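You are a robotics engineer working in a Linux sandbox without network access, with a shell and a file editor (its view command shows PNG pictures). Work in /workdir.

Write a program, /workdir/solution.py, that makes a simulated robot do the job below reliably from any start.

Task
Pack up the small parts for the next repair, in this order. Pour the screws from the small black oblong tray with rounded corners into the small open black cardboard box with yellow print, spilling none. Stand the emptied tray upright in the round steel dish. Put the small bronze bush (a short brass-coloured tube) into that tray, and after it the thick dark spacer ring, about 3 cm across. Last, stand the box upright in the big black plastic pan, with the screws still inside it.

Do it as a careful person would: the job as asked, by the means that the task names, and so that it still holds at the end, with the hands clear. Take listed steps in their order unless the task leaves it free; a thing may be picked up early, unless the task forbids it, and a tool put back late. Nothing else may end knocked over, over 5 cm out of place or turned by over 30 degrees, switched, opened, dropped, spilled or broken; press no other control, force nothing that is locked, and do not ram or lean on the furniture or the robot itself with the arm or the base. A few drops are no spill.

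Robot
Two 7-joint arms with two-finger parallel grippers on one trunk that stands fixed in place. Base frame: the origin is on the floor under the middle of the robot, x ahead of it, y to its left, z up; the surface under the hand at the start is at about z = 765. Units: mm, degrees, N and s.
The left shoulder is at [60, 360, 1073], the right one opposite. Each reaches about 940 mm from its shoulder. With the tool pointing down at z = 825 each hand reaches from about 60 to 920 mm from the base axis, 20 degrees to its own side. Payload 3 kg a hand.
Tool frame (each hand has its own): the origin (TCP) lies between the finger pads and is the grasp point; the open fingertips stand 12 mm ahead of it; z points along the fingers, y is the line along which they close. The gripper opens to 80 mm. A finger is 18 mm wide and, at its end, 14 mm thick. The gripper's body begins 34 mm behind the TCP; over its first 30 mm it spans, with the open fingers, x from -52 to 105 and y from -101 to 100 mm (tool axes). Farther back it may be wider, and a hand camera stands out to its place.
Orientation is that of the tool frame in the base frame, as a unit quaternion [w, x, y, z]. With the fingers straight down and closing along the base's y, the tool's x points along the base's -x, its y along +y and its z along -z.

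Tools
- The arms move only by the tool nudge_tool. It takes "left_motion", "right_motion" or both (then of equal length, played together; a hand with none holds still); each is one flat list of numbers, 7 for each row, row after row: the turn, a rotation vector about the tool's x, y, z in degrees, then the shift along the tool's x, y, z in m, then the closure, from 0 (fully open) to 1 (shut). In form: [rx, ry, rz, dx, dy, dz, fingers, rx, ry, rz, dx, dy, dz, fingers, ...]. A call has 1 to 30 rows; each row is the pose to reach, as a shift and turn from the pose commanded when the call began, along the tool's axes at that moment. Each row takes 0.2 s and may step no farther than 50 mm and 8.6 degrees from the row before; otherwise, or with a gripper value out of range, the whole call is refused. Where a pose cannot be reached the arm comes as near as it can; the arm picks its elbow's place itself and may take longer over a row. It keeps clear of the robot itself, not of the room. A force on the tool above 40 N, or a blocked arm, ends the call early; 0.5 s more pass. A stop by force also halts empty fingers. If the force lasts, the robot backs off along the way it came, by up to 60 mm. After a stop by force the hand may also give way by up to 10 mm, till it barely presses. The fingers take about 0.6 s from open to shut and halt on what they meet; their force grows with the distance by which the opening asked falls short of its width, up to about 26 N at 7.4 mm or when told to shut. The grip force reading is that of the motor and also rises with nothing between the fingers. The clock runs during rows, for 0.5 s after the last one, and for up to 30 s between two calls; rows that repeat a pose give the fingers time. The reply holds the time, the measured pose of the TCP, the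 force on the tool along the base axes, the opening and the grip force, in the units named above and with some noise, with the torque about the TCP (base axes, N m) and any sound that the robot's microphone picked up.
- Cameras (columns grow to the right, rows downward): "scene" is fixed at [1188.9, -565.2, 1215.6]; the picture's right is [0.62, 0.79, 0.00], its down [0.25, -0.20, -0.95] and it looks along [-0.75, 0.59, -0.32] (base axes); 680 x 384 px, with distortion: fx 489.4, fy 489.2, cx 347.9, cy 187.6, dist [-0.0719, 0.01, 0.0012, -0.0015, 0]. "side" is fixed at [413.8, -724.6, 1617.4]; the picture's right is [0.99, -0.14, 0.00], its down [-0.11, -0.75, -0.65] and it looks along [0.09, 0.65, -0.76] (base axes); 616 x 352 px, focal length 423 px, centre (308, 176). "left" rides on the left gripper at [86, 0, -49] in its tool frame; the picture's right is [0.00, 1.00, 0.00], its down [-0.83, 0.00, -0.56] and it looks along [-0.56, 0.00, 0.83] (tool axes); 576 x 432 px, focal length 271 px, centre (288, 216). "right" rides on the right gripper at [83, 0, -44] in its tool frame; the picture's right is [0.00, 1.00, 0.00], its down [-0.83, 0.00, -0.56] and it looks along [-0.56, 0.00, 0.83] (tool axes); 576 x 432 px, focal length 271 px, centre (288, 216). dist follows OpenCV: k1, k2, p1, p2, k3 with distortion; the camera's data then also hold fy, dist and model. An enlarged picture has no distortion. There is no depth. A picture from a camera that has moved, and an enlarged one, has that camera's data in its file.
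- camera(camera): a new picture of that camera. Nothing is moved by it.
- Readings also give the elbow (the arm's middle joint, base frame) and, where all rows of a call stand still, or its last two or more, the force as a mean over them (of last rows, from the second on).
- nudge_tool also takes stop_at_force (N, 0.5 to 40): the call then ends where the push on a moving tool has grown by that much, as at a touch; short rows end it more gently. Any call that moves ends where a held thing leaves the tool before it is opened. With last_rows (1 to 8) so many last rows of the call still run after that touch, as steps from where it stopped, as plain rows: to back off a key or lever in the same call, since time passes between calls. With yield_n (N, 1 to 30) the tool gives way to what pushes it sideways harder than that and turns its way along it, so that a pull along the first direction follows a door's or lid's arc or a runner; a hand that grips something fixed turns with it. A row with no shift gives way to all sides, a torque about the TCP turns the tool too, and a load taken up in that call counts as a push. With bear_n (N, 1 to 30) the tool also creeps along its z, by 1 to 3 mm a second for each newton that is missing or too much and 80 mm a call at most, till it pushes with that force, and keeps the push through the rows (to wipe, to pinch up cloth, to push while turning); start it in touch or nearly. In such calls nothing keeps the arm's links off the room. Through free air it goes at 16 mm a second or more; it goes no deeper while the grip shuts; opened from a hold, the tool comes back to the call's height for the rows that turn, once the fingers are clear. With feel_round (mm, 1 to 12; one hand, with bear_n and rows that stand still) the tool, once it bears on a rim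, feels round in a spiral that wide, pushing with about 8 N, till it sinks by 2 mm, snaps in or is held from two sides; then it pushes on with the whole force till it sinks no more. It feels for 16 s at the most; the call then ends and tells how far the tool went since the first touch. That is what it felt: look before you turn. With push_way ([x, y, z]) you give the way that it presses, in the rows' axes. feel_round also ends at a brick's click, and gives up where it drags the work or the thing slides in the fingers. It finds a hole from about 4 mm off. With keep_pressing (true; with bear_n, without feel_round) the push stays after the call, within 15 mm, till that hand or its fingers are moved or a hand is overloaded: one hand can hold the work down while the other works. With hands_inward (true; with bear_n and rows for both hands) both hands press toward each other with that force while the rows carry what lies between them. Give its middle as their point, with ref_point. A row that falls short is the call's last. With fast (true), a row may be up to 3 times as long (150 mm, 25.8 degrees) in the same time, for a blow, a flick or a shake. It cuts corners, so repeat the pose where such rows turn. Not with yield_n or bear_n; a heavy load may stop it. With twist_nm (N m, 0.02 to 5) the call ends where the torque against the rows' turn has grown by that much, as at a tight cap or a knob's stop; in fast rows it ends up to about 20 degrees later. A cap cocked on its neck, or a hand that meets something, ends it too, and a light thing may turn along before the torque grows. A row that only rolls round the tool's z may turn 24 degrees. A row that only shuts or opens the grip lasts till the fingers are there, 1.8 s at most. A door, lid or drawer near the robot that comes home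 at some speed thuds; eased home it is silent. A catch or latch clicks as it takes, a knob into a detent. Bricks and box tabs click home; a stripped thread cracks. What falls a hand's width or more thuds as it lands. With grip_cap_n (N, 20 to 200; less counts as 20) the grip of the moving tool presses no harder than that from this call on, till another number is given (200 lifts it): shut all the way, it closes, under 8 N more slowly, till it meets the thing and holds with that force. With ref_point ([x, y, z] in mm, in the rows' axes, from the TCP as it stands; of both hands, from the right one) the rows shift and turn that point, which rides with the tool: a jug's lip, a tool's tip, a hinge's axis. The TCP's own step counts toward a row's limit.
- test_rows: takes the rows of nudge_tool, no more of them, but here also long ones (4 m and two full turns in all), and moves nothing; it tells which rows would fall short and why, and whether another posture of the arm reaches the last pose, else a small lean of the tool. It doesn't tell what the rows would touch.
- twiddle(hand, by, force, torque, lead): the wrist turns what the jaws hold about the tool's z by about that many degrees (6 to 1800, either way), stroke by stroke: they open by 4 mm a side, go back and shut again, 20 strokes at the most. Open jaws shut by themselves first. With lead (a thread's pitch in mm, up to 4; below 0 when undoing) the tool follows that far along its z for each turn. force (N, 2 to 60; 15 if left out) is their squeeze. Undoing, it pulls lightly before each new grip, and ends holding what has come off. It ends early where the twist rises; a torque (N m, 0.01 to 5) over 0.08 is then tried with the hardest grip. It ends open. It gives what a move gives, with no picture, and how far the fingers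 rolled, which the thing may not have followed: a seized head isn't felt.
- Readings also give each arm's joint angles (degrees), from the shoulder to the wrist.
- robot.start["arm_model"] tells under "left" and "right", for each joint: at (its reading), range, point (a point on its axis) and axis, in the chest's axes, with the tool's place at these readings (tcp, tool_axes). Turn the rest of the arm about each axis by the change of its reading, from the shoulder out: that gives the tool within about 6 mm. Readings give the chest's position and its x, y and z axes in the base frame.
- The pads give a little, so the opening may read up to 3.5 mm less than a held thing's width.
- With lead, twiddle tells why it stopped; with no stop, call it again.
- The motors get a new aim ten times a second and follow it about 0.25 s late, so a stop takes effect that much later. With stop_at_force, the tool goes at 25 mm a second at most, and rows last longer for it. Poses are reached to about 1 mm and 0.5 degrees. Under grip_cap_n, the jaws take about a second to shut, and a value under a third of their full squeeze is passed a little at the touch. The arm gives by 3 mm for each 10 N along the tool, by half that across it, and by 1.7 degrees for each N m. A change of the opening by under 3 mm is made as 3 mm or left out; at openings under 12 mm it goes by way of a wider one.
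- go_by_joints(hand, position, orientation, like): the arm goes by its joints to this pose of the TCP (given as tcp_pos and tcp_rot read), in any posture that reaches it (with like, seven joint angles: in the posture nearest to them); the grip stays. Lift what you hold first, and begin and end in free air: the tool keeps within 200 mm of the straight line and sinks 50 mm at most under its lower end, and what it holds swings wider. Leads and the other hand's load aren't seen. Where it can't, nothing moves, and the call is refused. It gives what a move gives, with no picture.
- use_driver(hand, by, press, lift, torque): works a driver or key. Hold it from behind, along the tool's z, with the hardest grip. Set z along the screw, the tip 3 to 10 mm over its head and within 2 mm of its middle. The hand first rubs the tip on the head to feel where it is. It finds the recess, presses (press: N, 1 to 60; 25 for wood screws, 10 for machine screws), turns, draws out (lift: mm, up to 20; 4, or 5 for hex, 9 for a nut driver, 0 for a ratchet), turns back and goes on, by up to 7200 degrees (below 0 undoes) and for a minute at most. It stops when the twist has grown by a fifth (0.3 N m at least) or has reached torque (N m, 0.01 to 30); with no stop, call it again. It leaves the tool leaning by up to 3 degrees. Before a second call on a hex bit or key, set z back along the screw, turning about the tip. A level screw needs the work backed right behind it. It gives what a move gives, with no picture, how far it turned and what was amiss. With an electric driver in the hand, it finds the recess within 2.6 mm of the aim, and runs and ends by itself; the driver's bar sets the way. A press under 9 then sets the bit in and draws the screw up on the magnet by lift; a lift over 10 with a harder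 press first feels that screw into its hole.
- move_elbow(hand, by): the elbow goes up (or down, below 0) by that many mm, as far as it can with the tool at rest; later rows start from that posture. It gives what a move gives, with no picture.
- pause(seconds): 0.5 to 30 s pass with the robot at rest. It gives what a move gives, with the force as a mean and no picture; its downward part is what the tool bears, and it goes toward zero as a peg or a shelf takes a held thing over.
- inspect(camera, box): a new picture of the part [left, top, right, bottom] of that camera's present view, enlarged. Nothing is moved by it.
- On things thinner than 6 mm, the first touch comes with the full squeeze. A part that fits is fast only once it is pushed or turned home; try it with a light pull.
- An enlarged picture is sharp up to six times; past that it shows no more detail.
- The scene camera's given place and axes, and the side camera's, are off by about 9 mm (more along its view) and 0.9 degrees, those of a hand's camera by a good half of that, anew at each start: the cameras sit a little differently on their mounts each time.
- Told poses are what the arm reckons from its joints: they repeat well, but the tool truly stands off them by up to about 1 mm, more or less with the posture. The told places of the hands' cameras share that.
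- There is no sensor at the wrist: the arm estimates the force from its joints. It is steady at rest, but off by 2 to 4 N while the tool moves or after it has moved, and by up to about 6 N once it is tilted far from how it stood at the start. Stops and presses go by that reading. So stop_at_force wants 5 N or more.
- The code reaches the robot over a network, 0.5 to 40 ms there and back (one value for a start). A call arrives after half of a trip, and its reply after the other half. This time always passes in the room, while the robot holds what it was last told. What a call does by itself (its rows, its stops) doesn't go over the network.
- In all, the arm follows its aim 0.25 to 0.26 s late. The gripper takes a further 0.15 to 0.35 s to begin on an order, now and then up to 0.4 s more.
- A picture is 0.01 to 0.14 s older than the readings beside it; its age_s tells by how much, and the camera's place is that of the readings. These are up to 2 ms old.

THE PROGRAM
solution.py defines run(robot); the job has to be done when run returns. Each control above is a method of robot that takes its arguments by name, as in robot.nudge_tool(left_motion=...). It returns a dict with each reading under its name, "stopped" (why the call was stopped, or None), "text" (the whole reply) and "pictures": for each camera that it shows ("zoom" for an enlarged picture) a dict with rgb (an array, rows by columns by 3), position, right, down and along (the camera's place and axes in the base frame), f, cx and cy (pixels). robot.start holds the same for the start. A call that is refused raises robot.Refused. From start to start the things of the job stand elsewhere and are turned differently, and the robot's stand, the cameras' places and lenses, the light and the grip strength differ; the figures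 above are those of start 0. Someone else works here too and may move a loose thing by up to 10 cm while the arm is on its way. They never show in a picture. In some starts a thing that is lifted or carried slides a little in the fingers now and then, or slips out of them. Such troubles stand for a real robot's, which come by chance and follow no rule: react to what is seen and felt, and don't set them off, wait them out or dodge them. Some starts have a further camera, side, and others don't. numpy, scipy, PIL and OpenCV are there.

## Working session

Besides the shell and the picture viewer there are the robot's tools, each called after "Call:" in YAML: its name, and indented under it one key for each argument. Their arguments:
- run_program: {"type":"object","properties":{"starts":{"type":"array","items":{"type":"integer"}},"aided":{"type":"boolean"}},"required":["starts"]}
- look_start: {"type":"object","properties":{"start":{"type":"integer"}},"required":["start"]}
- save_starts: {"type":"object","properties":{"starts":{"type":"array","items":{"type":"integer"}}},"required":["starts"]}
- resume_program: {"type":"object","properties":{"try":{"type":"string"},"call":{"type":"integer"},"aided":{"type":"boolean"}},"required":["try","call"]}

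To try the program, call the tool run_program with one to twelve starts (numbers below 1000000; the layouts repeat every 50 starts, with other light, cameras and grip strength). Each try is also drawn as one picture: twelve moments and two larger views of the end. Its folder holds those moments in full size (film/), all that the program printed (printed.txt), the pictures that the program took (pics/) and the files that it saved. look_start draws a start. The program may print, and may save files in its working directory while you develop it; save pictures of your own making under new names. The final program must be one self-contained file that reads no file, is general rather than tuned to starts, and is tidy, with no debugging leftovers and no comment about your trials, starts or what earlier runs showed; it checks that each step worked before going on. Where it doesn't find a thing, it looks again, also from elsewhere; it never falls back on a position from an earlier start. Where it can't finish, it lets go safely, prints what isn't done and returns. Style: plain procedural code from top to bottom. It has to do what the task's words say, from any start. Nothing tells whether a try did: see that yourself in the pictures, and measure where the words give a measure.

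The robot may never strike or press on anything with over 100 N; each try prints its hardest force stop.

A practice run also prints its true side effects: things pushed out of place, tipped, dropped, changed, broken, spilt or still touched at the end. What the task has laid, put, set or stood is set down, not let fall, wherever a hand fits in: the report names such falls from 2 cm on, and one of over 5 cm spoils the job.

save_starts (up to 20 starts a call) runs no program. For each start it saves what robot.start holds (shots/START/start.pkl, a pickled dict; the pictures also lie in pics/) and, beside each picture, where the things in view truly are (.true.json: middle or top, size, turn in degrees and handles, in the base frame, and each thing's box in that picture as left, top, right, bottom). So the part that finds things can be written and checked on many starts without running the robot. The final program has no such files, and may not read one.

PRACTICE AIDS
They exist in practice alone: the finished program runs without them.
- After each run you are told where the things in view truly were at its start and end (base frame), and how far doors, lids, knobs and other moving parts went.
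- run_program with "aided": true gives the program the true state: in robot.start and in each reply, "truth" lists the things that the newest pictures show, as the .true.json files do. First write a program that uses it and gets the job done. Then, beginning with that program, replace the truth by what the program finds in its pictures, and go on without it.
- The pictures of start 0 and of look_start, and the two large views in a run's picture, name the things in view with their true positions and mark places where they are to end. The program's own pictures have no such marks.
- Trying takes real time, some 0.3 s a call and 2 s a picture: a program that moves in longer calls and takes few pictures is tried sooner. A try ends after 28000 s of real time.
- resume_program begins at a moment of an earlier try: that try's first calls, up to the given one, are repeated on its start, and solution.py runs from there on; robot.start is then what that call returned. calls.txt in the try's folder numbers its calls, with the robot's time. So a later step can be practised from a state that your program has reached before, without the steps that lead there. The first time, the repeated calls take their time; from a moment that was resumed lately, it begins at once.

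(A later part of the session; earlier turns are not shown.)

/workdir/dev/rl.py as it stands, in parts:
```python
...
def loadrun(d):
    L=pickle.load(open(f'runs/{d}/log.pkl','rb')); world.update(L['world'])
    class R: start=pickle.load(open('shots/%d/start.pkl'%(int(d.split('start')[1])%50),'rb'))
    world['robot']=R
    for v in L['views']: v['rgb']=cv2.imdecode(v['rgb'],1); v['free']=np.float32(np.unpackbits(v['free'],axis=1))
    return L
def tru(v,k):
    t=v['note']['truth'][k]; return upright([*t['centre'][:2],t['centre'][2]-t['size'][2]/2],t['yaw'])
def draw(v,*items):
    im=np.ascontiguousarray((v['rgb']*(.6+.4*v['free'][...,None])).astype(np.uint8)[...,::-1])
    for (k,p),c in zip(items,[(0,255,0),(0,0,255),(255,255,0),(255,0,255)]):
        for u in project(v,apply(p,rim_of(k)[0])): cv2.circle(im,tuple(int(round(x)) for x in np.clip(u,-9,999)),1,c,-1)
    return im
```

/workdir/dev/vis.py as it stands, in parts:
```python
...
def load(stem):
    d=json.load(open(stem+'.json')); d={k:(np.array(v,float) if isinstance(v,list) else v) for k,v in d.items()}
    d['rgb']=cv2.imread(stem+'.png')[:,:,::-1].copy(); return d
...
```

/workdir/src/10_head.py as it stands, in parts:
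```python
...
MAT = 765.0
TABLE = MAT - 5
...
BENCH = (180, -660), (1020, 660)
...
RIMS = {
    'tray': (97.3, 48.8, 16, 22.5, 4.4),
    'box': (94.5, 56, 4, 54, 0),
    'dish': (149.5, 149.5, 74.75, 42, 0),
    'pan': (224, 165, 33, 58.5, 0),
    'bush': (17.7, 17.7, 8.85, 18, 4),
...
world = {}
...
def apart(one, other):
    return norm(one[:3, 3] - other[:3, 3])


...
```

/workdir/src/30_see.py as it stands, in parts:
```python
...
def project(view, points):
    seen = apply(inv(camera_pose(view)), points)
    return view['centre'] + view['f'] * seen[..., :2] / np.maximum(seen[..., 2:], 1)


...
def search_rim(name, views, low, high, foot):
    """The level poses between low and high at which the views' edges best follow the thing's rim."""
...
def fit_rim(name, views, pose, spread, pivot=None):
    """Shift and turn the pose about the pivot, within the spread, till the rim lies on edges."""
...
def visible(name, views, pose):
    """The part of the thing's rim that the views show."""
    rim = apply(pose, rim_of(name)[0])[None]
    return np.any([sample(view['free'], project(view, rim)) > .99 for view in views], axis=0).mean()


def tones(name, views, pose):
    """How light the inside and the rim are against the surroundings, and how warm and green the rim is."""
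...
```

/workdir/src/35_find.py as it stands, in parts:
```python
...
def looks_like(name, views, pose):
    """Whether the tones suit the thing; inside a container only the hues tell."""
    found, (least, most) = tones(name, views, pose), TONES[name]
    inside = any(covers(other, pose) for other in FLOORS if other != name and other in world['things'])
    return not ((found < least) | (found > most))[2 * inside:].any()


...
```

```bash
cd /workdir && cat src/40_job.py; cat src/dbg.py; cat dev/rl.py dev/ed.py
```

```text
# ---------------------------------------------------------------- picking and putting

def grasps(name):
    """The ways to take a thing: a cost, the thing's pose turned to suit and the tool's pose on it."""
    thing, others = world['things'][name], rims(name)
    if name == 'tray':
        turns, tools = (0, 180), [frame((-34, 21.5 * wall, 28), 180 * UP) @ downward(-37) for wall in (1, -1)]
    else:
        turns, height = ((0, 180), 38) if name == 'box' else (range(0, 360, 20), 16.5)
        tools = [frame(height * UP) @ downward(-lean) for lean in (25, 12, 0)]
    half = GRIPS[name][0] / 2
    fingers = [(0, sign * (half + out), z) for sign in (1, -1) for out, z in ((7, 3), (15, -20))]
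    for turn in turns:
        pose = thing @ frame(turn=turn * UP)
        for rank, grasp in enumerate(tools):
            tight = max(0, 22 - gaps(apply(pose @ grasp, fingers), others).min())
            yield 8 * rank + 4 * tight, pose, grasp


def hover(pose):
    return raised(pose, 62)


def plan_carry(side, angles, goals, *handled):
    """The cheapest way to one of the goals, each a cost, the poses to go through and a label."""
    start, best = linkage(side, angles)[2], (np.inf, None, None)
    for extra, poses, label in goals:
        for way in routes(start, poses[0], CARRYING) if extra < best[0] else ():
            cost, there = rehearse(side, angles, way, *handled)
            if extra + cost < best[0]:
                cost += extra + rehearse(side, there, poses[1:], *handled)[0]
                best = min(best, (cost, way, label), key=lambda entry: entry[0])
    return best


def plan_onward(goals_for):
    held = world['held']
    return plan_carry(held['side'], reading(held['side'], 'joint angles'), goals_for(held), held['name'])


def plan_pick(name, goals_for=None):
    """The cheapest hand and grasp, counting the way on to the goals that goals_for gives for them."""
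    options = []
    for extra, pose, grasp in grasps(name):
        for side in MIRROR:
            angles = posture(side, at_height(pose @ grasp, FLYING))
            if angles is not None:
                cost, angles = rehearse(side, angles, [pose @ grasp, hover(pose @ grasp)], name)
                options.append({'cost': cost + extra, 'side': side, 'pose': pose, 'grasp': grasp, 'angles': angles})
    best = {'cost': np.inf}
    for option in sorted(options, key=lambda option: option['cost']):
        if option['cost'] < best['cost']:
            if goals_for:
                option['cost'] += plan_carry(option['side'], option['angles'], goals_for(option), name)[0]
            best = min(best, option, key=lambda option: option['cost'])
    return best


def pick(name, plan):
    if plan['cost'] == np.inf:
        miss(name)
        raise Trouble(f'there is no way to take the {name}')
    side, grasp, (opening, width) = plan['side'], plan['grasp'], GRIPS[name]
    world['things'][name] = plan['pose']
    make_way(side)
    set_fingers(side, opening)
    for _ in range(4):
        fly(side, hover(world['things'][name] @ grasp))
        off = locate(name, look(side))
        if off is None:
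            miss(name)
            raise Trouble(f'the {name} is not where it was')
        if off > 25:
            raise Trouble(f'the {name} has been moved')
        if off < 6:
            break
    goal = world['things'][name] @ grasp
    move(side, [hover(goal), raised(goal, 32)], 15)
    if feel(side, goal) > 2.5 or abs(set_fingers(side, 0) - width) > 1.5 + width / 8:
        set_fingers(side, opening)
        shun(side, goal, 15)
        miss(name)
        raise Trouble(f'the fingers did not close on the {name}')
    world['held'] = {'side': side, 'name': name, 'grasp': grasp}
    move(side, [raised(goal, 12)], 6)
    move(side, [hover(goal)], 15)


def carry(target, goals_for):
    """Carry the held thing over the target, wherever that is by then; give the chosen goal's label."""
    side, settled = world['held']['side'], target is None
    for _ in range(5):
        _, way, label = plan_onward(goals_for)
        if way is None:
            raise Trouble(f"there is no way to carry the {world['held']['name']} on")
        move(side, way, 25, 6)
        check_load()
        off = 0 if settled else locate(target, look(side))
        if off is None:
            settled = look_past_load(target) < 6
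        elif off < 10:
            return label
    raise Trouble(f'the {target} does not stay in place')


def look_past_load(target):
    """Step aside with the held thing till the target shows; tell how far that was off."""
    side = world['held']['side']
    start, outward = tcp(side), np.copysign(1, inv(world['held']['grasp'])[1, 3])
    for aside, height in ((80, 50), (130, 120), (-100, 120)):
        try_move(side, [raised(start @ frame((0, aside * outward, 0)), height)], 25)
        check_load()
        off = locate(target, look(side))
        if off is not None:
            return off
    miss(target)
    raise Trouble(f'the {target} is not where it was')


def placing(target, places):
    """Goals for standing a thing at one of the places, each a cost and a pose in the target's frame."""
    def goals_for(hold):
        base = world['things'][target] if target else np.eye(4)
        over = {'tray': 48, 'dish': 55, 'pan': 85, None: 40}[target]
        return [(cost, [raised(base @ place @ hold['grasp'], over), base @ place @ hold['grasp']], place)
                for cost, place in places]
    return goals_for


def put(target, places):
    """Stand the held thing at one of the places and let go; give the hand's view of it."""
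    held = world['held']
    side, name = held['side'], held['name']
    place = carry(target, placing(target, places))
    pose = world['things'][target] @ place if target else place
    goal = pose @ held['grasp']
    move(side, [at_height(goal, tcp(side)[2, 3]), raised(goal, 28)], 15)
    short = feel(side, raised(goal, -8)) - 8
    check_load()
    if not -6.5 < short < (25 if name == 'box' else 12):
        shun(side, goal, 15)
        raise Trouble(f'the {name} did not come to stand where it should')
    set_fingers(side, float(reading(side, 'opening')) + {'tray': 10, 'box': 14}.get(name, 6))
    world['held'] = None
    remember(name, pose)
    move(side, [raised(tcp(side), 26)], 8)
    move(side, [raised(tcp(side), 45)], 20)
    confirm(side, name)
    return side


def confirm(side, *names):
    """Check in a picture that the things are where they are thought to be."""
    view = look(side)
    for name in names:
        if locate(name, view) is None:
            miss(name)
            raise Trouble(f'the {name} is not where it should be')


def free_places(name, near):
    """Poses on the bare table with room for the thing and the fingers, those nearest to a point first."""
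    clutter = world['clutter'][norm(world['clutter'] - world['first'][name][:3, 3], axis=1) > 80]
    spots = grid((240, -400), (600, 450), 20, TABLE).reshape(-1, 3)
    half, others = np.maximum(np.array(RIMS[name][:2]) / 2, 28), rims(name)
    for spot in sorted(spots, key=lambda spot: norm(spot - near)):
        close = clutter[norm(clutter - spot, axis=1) < 100]
        for yaw in range(0, 180, 20) if not any(covers(other, frame(spot)) for other in FLOORS) else ():
            pose = upright(spot, yaw)
            if all((np.abs(apply(inv(pose), points)[:, :2]) > half + margin).any(axis=1).all()
                   for points, margin in ((close, 17), (others, (25, 45)))):
                yield pose


def handy_places(name):
    """Free places that both hands reach."""
    poses = islice(free_places(name, (410, 0, TABLE)), 0, 120, 7)
    return [(0, pose @ frame(turn=turn * UP)) for pose in poses for turn in (0, 180)]


def set_down():
    put(None, handy_places(world['held']['name']))


def bring_home(name, places):
    """Stand the thing in its container, by way of a stop on the table where no one grasp will do."""
    goals_for = placing(HOMES[name], places)
    if world['held'] and (world['held']['name'] != name or plan_onward(goals_for)[1] is None):
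        set_down()
    if not world['held']:
        plan = plan_pick(name, goals_for)
        if plan['cost'] == np.inf:
            pick(name, plan_pick(name, placing(None, handy_places(name))))
            set_down()
            plan = plan_pick(name, goals_for)
        pick(name, plan)
    return put(HOMES[name], places)


# ---------------------------------------------------------------- pouring

def pouring(box, turn, grasp, angles):
    """The tool's poses that tip the tray by these angles, its far lip over the middle of the box."""
    poses = []
    for angle in angles:
        height = RIMS['box'][3] + 14 + np.interp(angle, (0, 30, 90), (35, 25, 0))
        lip = upright(box[:3, 3] + height * UP, yaw_of(box) + turn) @ frame((-6, 0, 0), (0, angle, 0))
        poses.append(lip @ frame((-45, 0, -22)) @ grasp)
    return poses


def pour_goals(hold, box=None):
    """Goals for pouring across the box, or nearly so."""
    box = world['things']['box'] if box is None else box
    return [(abs(skew) / 2, pouring(box, across + skew, hold['grasp'], np.linspace(0, TIPPED, 7)), across + skew)
            for skew in (0, -12, 12, -24, 24) for across in (90, 270)]


def box_places(hold, limit):
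    """Free places of the box, near where it is, at which the pour would cost less than the limit."""
    side, places = hold['side'], []
    for box in free_places('box', world['things']['box'][:3, 3]):
        x, y, _ = box[:3, 3] - shoulder(side)
        for goal in pour_goals(hold, box)[:2]:
            swing = wrap(yaw_of(box) + goal[2] - np.degrees(np.arctan2(y, x))) * MIRROR[side]
            if 470 < np.hypot(x, y) < 640 and 55 < swing < 150:
                places.append((hold['cost'] + plan_carry(side, hold['angles'], [goal], 'tray', 'box')[0], box))
        if sum(cost < limit for cost, _ in places) >= 12 or len(places) >= (60 if limit < np.inf else 300):
            break
    places.sort(key=lambda entry: entry[0])
    return [(cost, box @ frame(turn=turn * UP)) for cost, box in places[:4] if cost < limit for turn in (0, 180)]


def take_tray():
    """Take up the tray for the pour; where the box stands badly for it, stand the box elsewhere first."""
    plan, bare = plan_pick('tray', pour_goals), plan_pick('tray')
    if bare['cost'] + 55 < plan['cost']:
        places = box_places(bare, plan['cost'] - 30)
        shift = plan_pick('box', placing(None, places))
        if shift['cost'] < np.inf:
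            pick('box', shift)
            put(None, places)
            plan = plan_pick('tray', pour_goals)
    pick('tray', plan)


def tip(turn, angle, pace):
    """Tip the held tray over the box from where it is to that angle; False if it does not get there."""
    side, grasp = world['held']['side'], world['held']['grasp']
    angles = np.linspace(tilt_of(tcp(side) @ inv(grasp)), angle, 7)[1:]
    there = try_move(side, pouring(world['things']['box'], turn, grasp, angles), 15, pace)
    check_load()
    return there


def pour():
    if world['held'] and (world['held']['name'] != 'tray' or plan_onward(pour_goals)[1] is None):
        set_down()
    if not world['held']:
        take_tray()
    side, turn = world['held']['side'], carry('box', pour_goals)
    poses = pouring(world['things']['box'], turn, world['held']['grasp'], np.linspace(0, TIPPED, 13))
    if 'every row is in reach' not in call('test_rows', **{side + '_motion': rows_of(side, poses)})['text']:
        shun(side, poses[-1], np.inf)
        raise Trouble('the arm cannot tip the tray from this side')
    for most in (TIPPED, TIPPED + 12):
        tip(turn, 35, 3)
        if (locate('box', look(side)) or 0) > 15:
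            raise Trouble('the box has been moved')
        if tip(turn, 95, 4):
            tip(turn, most, 1.5)
        tip(turn, 35, 7)
        if not screws_left(look(side)):
            world['poured'] = True
            return
    shun(side, poses[-1])
    raise Trouble('there are screws left in the tray')


# ---------------------------------------------------------------- the other steps

def stand_tray():
    bring_home('tray', [(0, upright(FLOORS['dish'] * UP, turn)) for turn in range(0, 360, 20)])


def put_bush():
    bring_home('bush', [(0, upright((15 * end, 0, FLOORS['tray']), turn)) for end in (1, -1) for turn in (90, 270)])


def along_tray(name):
    return (inv(world['things']['tray']) @ world['things'][name])[0, 3]


def shove_bush():
    """With shut fingers, slide the bush to the tray's end so that the ring has room."""
    tray, best = world['things']['tray'], (np.inf, None, None)
    for side, turn, lean in product(MIRROR, (90, 270), (25, 12)):
        tool = upright(19.5 * UP, turn) @ downward(-lean)
        angles = posture(side, at_height(tray @ tool, FLYING))
        if angles is not None:
            cost = rehearse(side, angles, [tray @ tool], 'bush', 'tray')[0] + apart(tcp(side), tray) / 50 - lean / 3
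            best = min(best, (cost, side, tool), key=lambda entry: entry[0])
    _, side, tool = best
    if side is None:
        raise Trouble('there is no way to reach into the tray')
    make_way(side)
    set_fingers(side, 0)
    fly(side, raised(tray @ tool, 50))
    confirm(side, 'bush')
    tray, along = world['things']['tray'], along_tray('bush')
    end = np.copysign(1, along)
    start, finish = (tray @ frame((x * end, 0, 0)) @ tool for x in (max(abs(along) - 32, -25), 12.5))
    move(side, [raised(start, 50), raised(start, 26)], 15)
    if feel(side, start) < 2.5:
        feel(side, finish)
    move(side, [frame(tray[:3, :3] @ (-5 * end, 0, 0)) @ tcp(side)], 5)
    move(side, [raised(tcp(side), 50)], 12)
    confirm(side, 'bush')


def put_ring():
    if abs(along_tray('bush')) < 31:
        if world['held']:
            set_down()
        shove_bush()
    x = -np.copysign(9.5, along_tray('bush'))
    confirm(bring_home('ring', [(0, upright((x, 0, FLOORS['tray']), turn)) for turn in (90, 270)]), 'bush')


def stand_box():
    bring_home('box', [(abs(skew) / 3 + abs(x) / 2, upright((x, 0, FLOORS['pan']), turn + skew))
                       for x, skew in ((0, 0), (0, -15), (0, 15), (-22, 0), (22, 0)) for turn in (0, 180)])


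def recover():
    """After a trouble: get clear of the things and look for whatever has gone astray."""
    if world['held'] and not holding():
        miss(world['held']['name'], tcp(world['held']['side'])[:3, 3])
        world['held'] = None
    for side in MIRROR:
        if tcp(side)[2, 3] < CARRYING - 5:
            try_move(side, [at_height(tcp(side), CARRYING)], 15)
    for name, spot in list(world['lost'].items()):
        find(name, spot)
        del world['lost'][name]


def not_done():
    """The steps that are still to do, in their order."""
    steps = [('find the things', survey, 'first' in world),
             ('pour the screws into the box', pour, world['poured']),
             ('stand the tray in the dish', stand_tray, at_home('tray')),
             ('put the bush into the tray', put_bush, at_home('bush')),
             ('put the ring into the tray', put_ring, at_home('ring')),
             ('stand the box in the pan', stand_box, at_home('box'))]
    return [(task, step) for task, step, done in steps if not done]


def run(robot):
    world.update(robot=robot, readings=robot.start, things={}, lost={}, wood={}, held=None, poured=False,
                 closure={side: 0.0 for side in MIRROR}, failed={side: [] for side in MIRROR},
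                 mount={side: np.eye(4) for side in MIRROR})
    troubled = False
    for _ in range(22):
        try:
            if troubled:
                recover()
            troubled = False
            if not not_done():
                break
            not_done()[0][1]()
        except Trouble as trouble:
            print(f'Trouble: {trouble}.')
            troubled = True
    try:
        if holding():
            set_down()
        make_way()
    except Trouble as trouble:
        print(f'The hands are not clear: {trouble}.')
    left = [task for task, _ in not_done()] + [f'find the {name} again' for name in world['lost']]
    print('Not done: ' + '; '.join(left) + '.' if left else 'The job is done.')


import time, pickle, traceback
NAMES={'tray':'screw tray','box':'box of wood screws','dish':'steel parts dish','pan':'drain pan','ring':'spacer ring','bush':'bronze bush'}
TR={}; LOG=[]; VIEWS=[]; ERR=[]; SCREWS=[]
_call=call
def call(control,**a):
    p0={s:tcp(s)[:3,3] for s in MIRROR}; held=world['held'] and world['held']['name']
    r=_call(control,**a)
    if r.get('stopped') and 'as was asked' not in r['stopped']: print(' STOP',str(r['stopped'])[:70],r['clock'],held)
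    for line in r['text'].split('\n'):
        if 'out of reach' in line or 'would fall short' in line: print(' REACH',line[:210],r.get('clock'))
    if 'clock' in r: LOG.append((control,r['clock'],tcp('left'),tcp('right'),r['left_opening'],r['right_opening'],r.get('truth'),held,{s:(r[s+'_joint angles'],r[s+'_force']) for s in MIRROR}))
    for t in r.get('truth',[]):
        for k,n in NAMES.items():
            if t['name']==n:
                if k in TR and not(held==k or held in('tray',) and k in('bush','ring')) and norm(np.array(t['centre'])-TR[k]['centre'])>20 and k!='bush':
                    c=np.array(TR[k]['centre'])
                    print(' MOVED',k,(t['centre']-c).astype(int),t['yaw']-TR[k]['yaw'],r.get('clock'),control,min((round(norm(tcp(s)[:3,3]-c)),round(norm(p0[s]-c))) for s in MIRROR))
                TR[k]=t
    return r
def true(k):
    t=TR[k]; return upright([*t['centre'][:2],t['centre'][2]-t['size'][2]/2],t['yaw'])
_snap=snap
def snap(side,margin=3):
    v=_snap(side,margin); v['note']=dict(things=dict(world['things']),held=world['held'] and dict(world['held']),tcp=tcp(side),truth=dict(TR),clock=world['readings']['clock'],by=[f.name for f in traceback.extract_stack()[-5:-1]],screws=[t for t in world['readings'].get('truth',[]) if t['name']=='screw'])
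    VIEWS.append(v); return v
_remember=remember
def remember(k,p):
    p=_remember(k,p); by=traceback.extract_stack()[-2].name
    if k in TR and by not in('put','remember','_remember') and traceback.extract_stack()[-3].name!='remember':
        e=(p-true(k))[:3,3]; ERR.append((k,by,e))
        if norm(e)>(4.5 if k in('box','pan') else 3): print(' err',k,by,e.round(1),'tilt',round(tilt_of(p)),TR[k]['tilt'])
    return p
_locate0=locate
def locate(k,view):
    view['note'].setdefault('asks',[]).append(k); off=_locate0(k,view)
    if off is None: print(' none',k,len(VIEWS)-1)
    return off
_pick=pick
def pick(k,plan):
    print(k,plan.get('side'),round(min(plan['cost'],999)),end=' ; ',flush=True); _pick(k,plan)
_recover=recover
def recover():
    h=world['held'] and world['held']['name']
    if h in TR and not holding(): print(' dropped',h,TR[h]['centre'],TR[h]['tilt'],'tcp',tcp(world['held']['side'])[:3,3].round())
    _recover()
_run=run
def run(robot):
    try: _run(robot)
    finally:
        if len(TR)==6:
            rel=lambda a,b:(*apply(inv(true(b)),TR[a]['centre']).round().astype(int).tolist(),TR[a]['tilt'])
            print('END',rel('tray','dish'),rel('bush','tray'),rel('ring','tray'),rel('box','pan'))
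        for v in VIEWS: v['free']=np.packbits(v['free']>.5,axis=1); v['rgb']=cv2.imencode('.png',v['rgb'])[1]
        pickle.dump(dict(log=LOG,views=VIEWS,err=ERR,world={k:v for k,v in world.items() if k not in('robot','readings')}),open('log.pkl','wb'))
exec(''.join(open(f'src/{f}.py').read() for f in('10_head','20_arm','30_see','35_find','40_job'))+open('dev/off.py').read())
sys.path.insert(0,'dev'); from mont import mont
np.set_printoptions(suppress=True,linewidth=200,precision=2)
def loadrun(d):
    L=pickle.load(open(f'runs/{d}/log.pkl','rb')); world.update(L['world'])
    class R: start=pickle.load(open('shots/%d/start.pkl'%(int(d.split('start')[1])%50),'rb'))
    world['robot']=R
    for v in L['views']: v['rgb']=cv2.imdecode(v['rgb'],1); v['free']=np.float32(np.unpackbits(v['free'],axis=1))
    return L
def tru(v,k):
    t=v['note']['truth'][k]; return upright([*t['centre'][:2],t['centre'][2]-t['size'][2]/2],t['yaw'])
def draw(v,*items):
    im=np.ascontiguousarray((v['rgb']*(.6+.4*v['free'][...,None])).astype(np.uint8)[...,::-1])
    for (k,p),c in zip(items,[(0,255,0),(0,0,255),(255,255,0),(255,0,255)]):
        for u in project(v,apply(p,rim_of(k)[0])): cv2.circle(im,tuple(int(round(x)) for x in np.clip(u,-9,999)),1,c,-1)
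    return im
def sub(f,a,b):
    s=open(f).read(); assert s.count(a)==1,(f,a,s.count(a)); open(f,'w').write(s.replace(a,b))
def between(f,a,b,new):
    s=open(f).read(); i=s.index(a); j=s.index(b,i) if b else len(s); open(f,'w').write(s[:i]+new+s[j:])
H,A,S,F,J=('src/%s.py'%n for n in ('10_head','20_arm','30_see','35_find','40_job'))
```

```bash
cd /workdir && ls runs | tail -20 && cat dev/off.py && cat > /tmp/d1.py <<'E'
exec(open('dev/rl.py').read())
for d in sys.argv[1:]:
    L=loadrun(d); V=L['views'][:18]
    print(d,len(L['views']),[v['note']['by'][-2:] for v in L['views'][16:20]])
    world['things']={}
    for name in RIMS:
        T=tru(V[-1],name); foot=MAT if name=='tray' else TABLE
        found=search_rim(name,V,*BENCH,foot)
        oblong=RIMS[name][0]>RIMS[name][1]
        for rank,(s,p) in enumerate(found):
            if apart(p,T)<12 or rank<1:
                sc,q=fit_rim(name,V,p,(2,2,0,0,0,2*oblong))
                print(' ',name,rank,'true' if apart(p,T)<12 else 'FALSE',round(s,2),round(sc,2),(q-T)[:3,3],tones(name,V,q),looks_like(name,V,q),visible(name,V,q))
E
python /tmp/d1.py 017_start5 017_start9 017_start2
```

```text
012_start1
012_start2
012_start4
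012_start5
012_start6
013_start0
013_start1
013_start2
014_start0
014_start1
014_start2
014_start3
015_start2
016_start2
017_start2
017_start4
017_start5
017_start6
017_start7
017_start9
import pickle,json,glob,sys,time
NAMES={'tray':'screw tray','box':'box of wood screws','dish':'steel parts dish','pan':'drain pan','ring':'spacer ring','bush':'bronze bush'}
def setup(s,jit=0,seed=0):
    st=pickle.load(open(f'shots/{s}/start.pkl','rb')); T={}
    for f in glob.glob(f'shots/{s}/pics/*.true.json'):
        for t in json.load(open(f))['things']: T.setdefault(t['name'],t)
    class R: start=st
    th={k:upright([*T[n]['centre'][:2],T[n]['foot_top_z'][0]],T[n]['yaw']) for k,n in NAMES.items()}
    c=th['tray'][:3,3]+[-270,237,0]
    rng=np.random.default_rng(s*100+seed)
    if jit:
        rad={'tray':50,'box':60,'dish':78,'pan':115,'ring':25,'bush':15}
        for k in ('box','dish','pan','ring','bush'):
            for _ in range(50):
                a=rng.uniform(0,6.28); p=th[k][:3,3]+jit*np.array([np.cos(a),np.sin(a),0])
                if 200+rad[k]*.6<p[0]<c[0]-60 and abs(p[1])<600 and all(norm(p-th[o][:3,3])>rad[k]+rad[o]+20 for o in th if o!=k): th[k][:3,3]=p; break
    world.update(robot=R,readings=dict(st),closure={'left':0.,'right':0.},things=th,relief=np.array([[c[0]+r*np.cos(a),c[1]+r*np.sin(a),885] for r in(0,35,70) for a in np.arange(0,6.28,.3)]))
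    return th
def mock(s,jit=0,seed=0):
    th=setup(s,jit,seed); t=th['tray'][:3,3]-[850,124,0]
    g=grid(*BENCH,6,TABLE).reshape(-1,3); q=g-t
    m=((q[:,0]>505+(430-q[:,1])*.1)&(q[:,1]>-130)&(q[:,1]<440))|((q[:,0]>505)&(q[:,1]>-265)&(q[:,1]<=-130))|(g[:,0]<208)
    world.update(held=None,lost={},failed={'left':[],'right':[]},first=dict(th),clutter=g[m]); return th
017_start5 360 [['survey', 'look_over_bench'], ['survey', 'look_over_bench'], ['find', 'look_over_bench'], ['find', 'look_over_bench']]
  tray 0 true 0.42 0.32 [ 0.23 -1.29  0.  ] [-0.79  0.03 -0.38 -0.02] True 1.0
  box 0 true 0.36 0.25 [1.95 0.05 0.  ] [-0.66 -0.69 -0.13  0.03] True 1.0
  dish 0 true 0.35 0.18 [-2.51 -3.23  0.  ] [ 0.09 -0.06 -0.25  0.02] True 1.0
  pan 0 true 0.52 0.4 [0.94 0.55 0.  ] [-1.13 -1.11 -0.22  0.  ] True 1.0
  bush 0 true 0.39 0.3 [0.64 0.67 0.  ] [-0.97 -0.44  0.24  0.08] True 1.0
  ring 0 true 0.35 0.29 [-0.5  -0.19  0.  ] [-0.84 -0.74 -0.25 -0.04] True 1.0
017_start9 146 [['survey', 'look_over_bench'], ['survey', 'look_over_bench'], ['find', 'look_over_bench'], ['find', 'look_over_bench']]
  tray 0 true 0.44 0.33 [-0.55  0.4   0.  ] [-0.77  0.24 -0.4   0.  ] True 1.0
  box 0 true 0.45 0.35 [-1.   -3.29  0.  ] [-0.77 -0.89 -0.14  0.02] True 1.0
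  dish 0 true 0.33 0.21 [-1.25 -2.37  0.  ] [ 0.06 -0.1  -0.25  0.03] True 1.0
  pan 0 true 0.52 0.47 [-0.26 -0.57  0.  ] [-1.3  -1.13 -0.2  -0.01] True 1.0
  bush 0 true 0.42 0.31 [-0.71 -1.17  0.  ] [-1.06 -0.58  0.21  0.06] True 1.0
  ring 0 true 0.37 0.31 [-0.61 -0.39  0.  ] [-0.88 -0.77 -0.23 -0.04] True 1.0
017_start2 40 [['survey', 'look_over_bench'], ['survey', 'look_over_bench'], ['pick', 'look'], ['find', 'look_round']]
  tray 0 true 0.45 0.35 [ 0.08 -0.92  0.  ] [-0.81  0.16 -0.42 -0.01] True 1.0
  box 0 true 0.36 0.28 [ 3.93 -2.74  0.  ] [-0.53 -0.45 -0.1   0.03] True 1.0
  dish 0 true 0.35 0.21 [-0.56 -2.26  0.  ] [-0.12 -0.3  -0.25  0.03] True 1.0
  pan 0 true 0.45 0.34 [0.97 0.07 0.  ] [-1.3  -1.03 -0.24 -0.  ] True 1.0
  bush 0 true 0.41 0.32 [ 0.65 -0.26  0.  ] [-1.09 -0.48  0.21  0.07] True 1.0
  ring 0 true 0.37 0.3 [-0.61 -0.29  0.  ] [-1.23 -0.89 -0.23 -0.04] True 1.0
```

```bash
cd /workdir && cat > /tmp/d2.py <<'E'
exec(open('dev/rl.py').read())
for d in sys.argv[1:]:
    L=loadrun(d); V=L['views'][:18]
    print(d,len(L['views']), 'relief',len(world['relief']), end=' ')
    rel=world['relief']; T=tru(V[-1],'tray'); c=T[:3,3]+[-270,237,0]
    dist=norm(rel[:,:2]-c[:2],axis=1); print('near comp',(dist<110).sum(),'top',rel[dist<110,2].max() if (dist<110).any() else None,'other',[(tuple(p.astype(int))) for p in rel[dist>=110][::6]])
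    world['things']={}
    for name in RIMS:
        T=tru(V[-1],name); foot=MAT if name=='tray' else TABLE
        found=search_rim(name,V,*BENCH,foot)
        oblong=RIMS[name][0]>RIMS[name][1]; out=[]
        for rank,(s,p) in enumerate(found):
            if apart(p,T)<12 or (s>.14 and looks_like(name,V,p)):
                sc,q=fit_rim(name,V,p,(2,2,0,0,0,2*oblong))
                out.append(f"{'T' if apart(p,T)<12 else 'f'} {s:.2f}/{sc:.2f}{'' if looks_like(name,V,q) else 'x'}")
        print('  ',name,'; '.join(out))
E
(python /tmp/d2.py 017_start2 017_start4 017_start5 > /tmp/o1 &  python /tmp/d2.py 017_start6 017_start7 017_start9 >/tmp/o2; wait); cat /tmp/o1 /tmp/o2
```

```text
017_start2 40 relief 132 near comp 132 top 900.0 other []
   tray T 0.45/0.35
   box T 0.36/0.28
   dish T 0.35/0.21; f 0.19/0.10; f 0.15/0.07; f 0.15/0.07
   pan T 0.45/0.34; f 0.18/0.14
   bush T 0.41/0.32
   ring T 0.37/0.30; f 0.19/0.12; f 0.14/0.11
017_start4 36 relief 140 near comp 140 top 900.0 other []
   tray T 0.47/0.35; f 0.25/0.18
   box T 0.46/0.37; f 0.23/0.18
   dish T 0.36/0.26; f 0.19/0.12; f 0.16/0.10; f 0.15/0.06; f 0.15/0.05; f 0.15/0.06
   pan T 0.50/0.42; f 0.20/0.15
   bush T 0.43/0.33
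   ring T 0.36/0.32; f 0.17/0.13; f 0.17/0.11
017_start5 360 relief 137 near comp 137 top 880.0 other []
   tray T 0.42/0.32; f 0.22/0.16
   box T 0.36/0.25; f 0.23/0.15
   dish T 0.35/0.18; f 0.19/0.11; f 0.15/0.04; f 0.14/0.02
   pan T 0.52/0.40; f 0.19/0.21
   bush T 0.39/0.30
   ring T 0.35/0.29; f 0.16/0.10; f 0.14/0.12
017_start6 44 relief 135 near comp 135 top 900.0 other []
   tray T 0.45/0.33
   box T 0.37/0.36
   dish T 0.37/0.23; f 0.20/0.10; f 0.15/0.06; f 0.15/0.06
   pan T 0.42/0.34; f 0.17/0.09
   bush T 0.44/0.36
   ring T 0.39/0.33; f 0.17/0.12; f 0.15/0.13
017_start7 62 relief 139 near comp 139 top 880.0 other []
   tray T 0.42/0.33
   box T 0.38/0.34; f 0.22/0.17
   dish T 0.37/0.23; f 0.18/0.14; f 0.16/0.06
   pan T 0.51/0.44; f 0.18/0.12
   bush T 0.35/0.24
   ring T 0.38/0.33; f 0.18/0.16; f 0.17/0.12
017_start9 146 relief 135 near comp 135 top 880.0 other []
   tray T 0.44/0.33; f 0.22/0.15
   box T 0.45/0.35; f 0.24/0.17
   dish T 0.33/0.21; f 0.18/0.06; f 0.17/0.08; f 0.16/0.08; f 0.15/0.03
   pan T 0.52/0.47; f 0.18/0.13
   bush T 0.42/0.31
   ring T 0.37/0.31; f 0.19/0.13; f 0.15/0.15
```

```bash
cd /workdir && cat dev/ev1.py; cat runs/017_start7/printed.txt; echo; cat runs/017_start6/printed.txt; echo; cat runs/017_start2/printed.txt
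```

```text
# true / false fit statistics for the single looks
exec(open('dev/rl.py').read())
from multiprocessing import Pool
def asks(v):
    n=v['note']; by=n['by']; h=n['held'] and n['held']['name']
    if 'asks' in n: return n['asks']
    if by[-1]!='look': return []
    if h: return {'tray':['box' if 'pour' in by else 'dish'],'box':['pan'],'bush':['tray'],'ring':['tray']}[h]
    return [k for k in RIMS if k in n['truth'] and norm((tru(v,k)-n['tcp'])[:2,3])<45]
def one(d):
    L=loadrun(d); out=[]
    for i,v in enumerate(L['views']):
        for k in asks(v):
            T=tru(v,k); sp=(2,2,0,0,0,2*(RIMS[k][0]>RIMS[k][1]))
            if visible(k,[v],T)<.1: continue
            s,p=fit_rim(k,[v],T,sp); c=search_rim(k,[v],T[:2,3]-125,T[:2,3]+125,T[2,3])
            good=[apart(q,T)<8 for _,q in c]; rank=good.index(True) if any(good) else -1
            fs=[(fit_rim(k,[v],q,sp)) for (sc,q),g in zip(c[:4],good) if not g]
            fs=sorted([(a,visible(k,[v],q),looks_like(k,[v],q),apart(q,T)) for a,q in fs if apart(q,T)>6],reverse=True)
            ok=[f for f in fs if f[2]]
            out.append('%-4s %s %2d %-5s fit %.2f vis %.2f err %s rank %d %.2f %s %s | F %s | Fok %s'%(k,d[-2:],i,v['note']['held']['name'] if v['note']['held'] else '',s,visible(k,[v],T),(p-T)[:2,3].round(1),rank,c[rank][0],'ok' if looks_like(k,[v],p) else 'NO',tones(k,[v],p),'%.2f v%.1f'%fs[0][:2] if fs else '','%.2f v%.1f d%.0f'%(ok[0][:2]+ok[0][3:]) if ok else ''))
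    return out
if __name__=='__main__':
  with Pool(2) as P:
    print('\n'.join(sorted(sum(P.map(one,sys.argv[1:]),[]))))
 err dish survey [-2.7 -1.9  0. ] tilt 0 0
tray right 34 ;  STOP stopped in row 1 (right hand): the held thing left the tool; the comma 85.7 tray
Trouble: the tray has slipped out of the fingers.
 dropped tray [849.0, 25.0, 776.0] 0 tcp [810.  24. 806.]
tray right 34 ; bush left 66 ;  REACH right hand out of reach, approached as far as the arm can: row 3 (row 3: the arm would meet the other arm; short by 6.0 mm and 0.0 degrees) 178.3
Trouble: go_by_joints was refused (it found no way there; nothing moved).
bush left 66 ;  err dish locate [-4.5 -2.6  0. ] tilt 0 0
ring right 39 ; box left 25 ;  STOP stopped in row 8 (left hand): the held thing left the tool; the comman 321.6 box
Trouble: the left hand did not get where it was sent.
Trouble: the box has slipped out of the fingers.
 dropped box [373.0, -112.0, 786.0] 0 tcp [ 345. -412.  887.]
box left 25 ; The job is done.
END (-1, 2, 25, 0) (34, -1, 13, 0) (-10, 0, 10, 0) (-2, 0, 30, 0)

tray left 93 ;  STOP stopped in row 1 (left hand): the held thing left the tool; the comman 90.0 tray
Trouble: the tray has slipped out of the fingers.
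 dropped tray [898.0, 74.0, 776.0] 0 tcp [859.  73. 806.]
tray left 82 ;  STOP stopped in row 4 (left hand): the held thing left the tool; the comman 126.0 tray
Trouble: the tray has slipped out of the fingers.
 dropped tray [889.0, 86.0, 776.0] 0 tcp [857.  73. 854.]
tray left 205 ; bush right 15 ;  err dish locate [-3.  -1.4  0. ] tilt 0 0
ring left 19 ; box left 22 ;  err pan locate [ 0.  -4.9  0. ] tilt 0 0
The job is done.
END (0, 1, 25, 0) (34, 2, 13, 0) (-9, -1, 10, 0) (-5, 0, 30, 0)

 err box survey [ 3.9 -2.7  0. ] tilt 0 0
box right 71 ;  STOP stopped in row 15 (right hand): the held thing left the tool; the comm 87.4 box
Trouble: the right hand did not get where it was sent.
Trouble: the box has slipped out of the fingers.
 dropped box [402.0, -63.0, 786.0] 0 tcp [460. -61. 838.]
tray left 66 ; bush left 25 ; ring right 15 ; box left 24 ; The job is done.
END (0, -2, 25, 0) (-35, -2, 13, 0) (10, 1, 10, 0) (-4, 1, 30, 0)
```

```bash
cd /workdir && cat > /tmp/d3.py <<'E'
import pickle,numpy as np
np.set_printoptions(suppress=True,linewidth=200,precision=0)
L=pickle.load(open('runs/017_start7/log.pkl','rb'))
for e in L['log']:
    if 160<e[1]<205: print(e[0],e[1],e[2][:3,3],e[3][:3,3],e[3][:3,2].round(2)*100,np.array(e[8]['right'][0]),np.array(e[8]['left'][0]))
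E
python /tmp/d3.py; grep -n "" runs/017_start7/calls.txt | sed -n 60,100p | cut -c1-200
```

```text
nudge_tool 161.3 [ 350.  640. 1180.] [235. 164. 831.] [ 63.   1. -78.] [ 93.  26. -15. 126. -60.  37. -48.] [-44. -28.  -0. 131.   0.  77.  -4.]
nudge_tool 162.4 [ 350.  640. 1180.] [235. 164. 877.] [ 63.   1. -78.] [ 92.  19. -14. 128. -58.  41. -53.] [-44. -28.  -0. 131.   0.  77.  -4.]
nudge_tool 178.3 [ 350.  640. 1180.] [236. 164. 954.] [ 63.   1. -78.] [ 91.  10. -12. 128. -53.  48. -61.] [-44. -28.  -0. 131.   0.  77.  -4.]
go_by_joints 182.9 [ 350.  640. 1180.] [ 350. -640. 1180.] [  -0.   -0. -100.] [-44. -28.   0. 131.  -0.  78.  -4.] [-44. -28.  -0. 131.   0.  77.  -4.]
nudge_tool 184.4 [ 350.  640. 1180.] [ 350. -640. 1180.] [  -1.   -0. -100.] [-44. -28.   0. 131.  -0.  78.  -4.] [-44. -28.  -0. 131.   0.  77.  -4.]
nudge_tool 200.3 [ 350.  640. 1180.] [ 350. -640. 1180.] [  -1.   -0. -100.] [-44. -28.   0. 131.  -0.  78.  -4.] [-44. -28.  -0. 131.   0.  77.  -4.]
go_by_joints 204.1 [ 219. -180.  960.] [ 350. -640. 1180.] [   0.    0. -100.] [-44. -28.  -0. 131.   0.  78.  -4.] [ 67.  22.   3. 103.  11.  77.  26.]
60:60 113.5 s nudge_tool
61:61 113.5 s camera
62:62 115.2 s nudge_tool
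63:63 118.0 s nudge_tool
64:64 119.5 s nudge_tool
65:65 120.6 s nudge_tool
66:66 122.0 s nudge_tool
67:67 127.6 s nudge_tool
68:68 128.9 s nudge_tool
69:69 129.0 s camera
70:70 129.8 s test_rows
71:71 132.7 s nudge_tool
72:72 132.8 s camera
73:73 137.9 s nudge_tool
74:74 142.9 s nudge_tool
75:75 143.8 s nudge_tool
76:76 147.9 s nudge_tool
77:77 148.0 s camera
78:78 153.3 s nudge_tool
79:79 153.4 s camera
80:80 155.0 s nudge_tool
81:81 158.2 s nudge_tool
82:82 159.9 s nudge_tool
83:83 161.3 s nudge_tool
84:84 162.4 s nudge_tool
85:85 162.4 s camera
86:86 178.3 s nudge_tool
87:87 182.9 s go_by_joints
88:88 184.4 s nudge_tool
89:89 200.3 s nudge_tool
90:90 204.1 s go_by_joints
91:91 205.6 s nudge_tool
92:92 205.6 s camera
93:93 207.2 s nudge_tool
94:94 209.9 s nudge_tool
95:95 211.8 s nudge_tool
96:96 213.0 s nudge_tool
97:97 214.3 s nudge_tool
98:98 219.6 s nudge_tool
99:99 219.7 s camera
100:100 222.2 s nudge_tool
```

```bash
cd /workdir && cat > dev/ev2.py <<'E'
# false alarms and misses of single looks, by fit alone and with the search score mixed in
exec(open('dev/rl.py').read())
from multiprocessing import Pool
def one(d):
    L=loadrun(d); out=[]
    for i,v in enumerate(L['views']):
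        for k in set(v['note'].get('asks',[])):
            T=tru(v,k); world['things']=dict(v['note']['things']); sp=(2,2,0,0,0,2*(RIMS[k][0]>RIMS[k][1]))
            for s,p in search_rim(k,[v],T[:2,3]-125,T[:2,3]+125,T[2,3]):
                if s>.14 and (looks_like(k,[v],p) or apart(p,T)<8):
                    f,q=fit_rim(k,[v],p,sp)
                    out.append((k,d[-2:],i,apart(q,T)<8,s,f,visible(k,[v],q),looks_like(k,[v],q),apart(q,T)))
    return out
if __name__=='__main__':
  with Pool(2) as P: R=sum(P.map(one,sys.argv[1:]),[])
  for k in RIMS:
    t=[r for r in R if r[0]==k and r[3]]; f=[r for r in R if r[0]==k and not r[3] and r[7] and r[6]>.55]
    fm=lambda r:'%.2f/%.2f v%.1f%s'%(r[4],r[5],r[6],'' if r[7] else 'x')
    print(k,len(t),'true worst:',[fm(r) for r in sorted(t,key=lambda r:r[5])[:5]],'tones bad',[(r[1],r[2]) for r in t if not r[7]])
    print('   false best:',[fm(r)+' d%.0f %s:%d'%(r[8],r[1],r[2]) for r in sorted(f,key=lambda r:-max(r[5],(r[4]+r[5])/2))[:5]])
E
time python dev/ev2.py 017_start2 017_start4 017_start5 017_start6 017_start7 017_start9
```

```text
tray 57 true worst: ['0.24/0.29 v0.5', '0.29/0.30 v0.6', '0.27/0.30 v0.7', '0.29/0.30 v0.6', '0.31/0.30 v0.8'] tones bad []
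   false best: ['0.28/0.27 v0.8 d14 t9:133', '0.22/0.27 v0.6 d45 t6:40', '0.24/0.26 v0.8 d12 t6:31', '0.30/0.20 v0.6 d151 t6:33', '0.24/0.24 v0.8 d12 t5:347']
box 28 true worst: ['0.37/0.33 v1.0', '0.28/0.34 v0.7', '0.39/0.34 v1.0', '0.46/0.34 v1.0', '0.32/0.37 v0.6'] tones bad []
   false best: ['0.25/0.34 v0.6 d29 t2:23', '0.26/0.32 v0.8 d54 t5:359', '0.25/0.32 v0.6 d26 t9:129', '0.30/0.31 v1.0 d10 t5:357', '0.24/0.30 v0.7 d81 t7:61']
dish 54 true worst: ['0.32/0.17 v0.7', '0.31/0.20 v0.7', '0.34/0.21 v0.7', '0.27/0.22 v0.5', '0.35/0.22 v0.7'] tones bad []
   false best: ['0.16/0.07 v0.6 d132 t2:30']
pan 12 true worst: ['0.30/0.22 v0.5', '0.26/0.25 v0.5', '0.35/0.25 v0.8', '0.33/0.30 v0.5', '0.32/0.33 v0.6'] tones bad []
   false best: ['0.24/0.09 v0.6 d49 t9:145', '0.17/0.16 v0.6 d85 t7:61', '0.20/0.13 v0.7 d70 t7:61', '0.20/0.08 v0.6 d51 t9:145', '0.17/0.09 v0.6 d71 t5:359']
bush 31 true worst: ['0.32/0.31 v1.0', '0.15/0.34 v1.0', '0.34/0.34 v1.0', '0.36/0.36 v1.0', '0.31/0.37 v1.0'] tones bad []
   false best: ['0.17/0.10 v1.0 d9 t5:348', '0.16/0.11 v1.0 d124 t6:34']
ring 14 true worst: ['0.17/0.13 v1.0', '0.15/0.18 v1.0', '0.31/0.31 v1.0', '0.30/0.32 v1.0', '0.32/0.34 v1.0'] tones bad []
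   false best: ['0.20/0.16 v0.7 d44 t9:141', '0.21/0.14 v1.0 d106 t5:353', '0.18/0.16 v0.6 d113 t2:33', '0.19/0.15 v1.0 d43 t2:35', '0.21/0.13 v1.0 d10 t2:33']
real	1m20.629s
user	2m18.549s
sys	0m8.678s
```

```bash
cd /workdir && cat > /tmp/d4.py <<'E'
exec(open('dev/rl.py').read())
ims=[]
for d in ['017_start2','017_start4','017_start5','017_start6','017_start7','017_start9']:
    L=loadrun(d)
    for i,v in enumerate(L['views']):
        if 'ring' in v['note'].get('asks',[]):
            T=tru(v,'ring'); f,q=fit_rim('ring',[v],T,(2,2,0,0,0,0))
            print(d,i,v['note']['by'][-3:],round(f,2),(q-T)[:3,3],T[2,3])
            if T[2,3]>770:
                c=project(v,T[:3,3]).astype(int); im=draw(v)[max(0,c[1]-80):c[1]+80,max(0,c[0]-110):c[0]+110]; ims.append(cv2.resize(im,(440,320),interpolation=cv2.INTER_CUBIC))
cv2.imwrite('/tmp/m.png',np.vstack([np.hstack(ims[:3]),np.hstack(ims[3:6])]))
E
python /tmp/d4.py
```

```text
017_start2 33 ['pick', 'pick', 'look'] 0.4 [1.49 0.66 0.  ] 760.0
017_start2 35 ['put', 'confirm', 'look'] 0.41 [1.54 0.97 0.  ] 778.0
017_start4 29 ['pick', 'pick', 'look'] 0.32 [ 1.15  1.06 -0.  ] 760.0
017_start4 31 ['put', 'confirm', 'look'] 0.38 [0.42 0.77 0.  ] 778.0
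017_start5 353 ['pick', 'pick', 'look'] 0.41 [0.77 0.35 0.  ] 760.0
017_start5 355 ['put', 'confirm', 'look'] 0.37 [1.2  0.31 0.  ] 778.0
017_start6 37 ['pick', 'pick', 'look'] 0.34 [-0.09 -0.05  0.  ] 760.0
017_start6 39 ['put', 'confirm', 'look'] 0.39 [-0.1  -0.16  0.  ] 778.0
017_start7 33 ['pick', 'pick', 'look'] 0.3 [0.09 2.21 0.  ] 760.0
017_start7 35 ['put', 'confirm', 'look'] 0.37 [-1.82  1.1   0.  ] 778.0
017_start9 139 ['pick', 'pick', 'look'] 0.4 [ 0.65 -0.91  0.  ] 760.0
017_start9 141 ['put', 'confirm', 'look'] 0.41 [-0.66 -0.87  0.  ] 778.0
```

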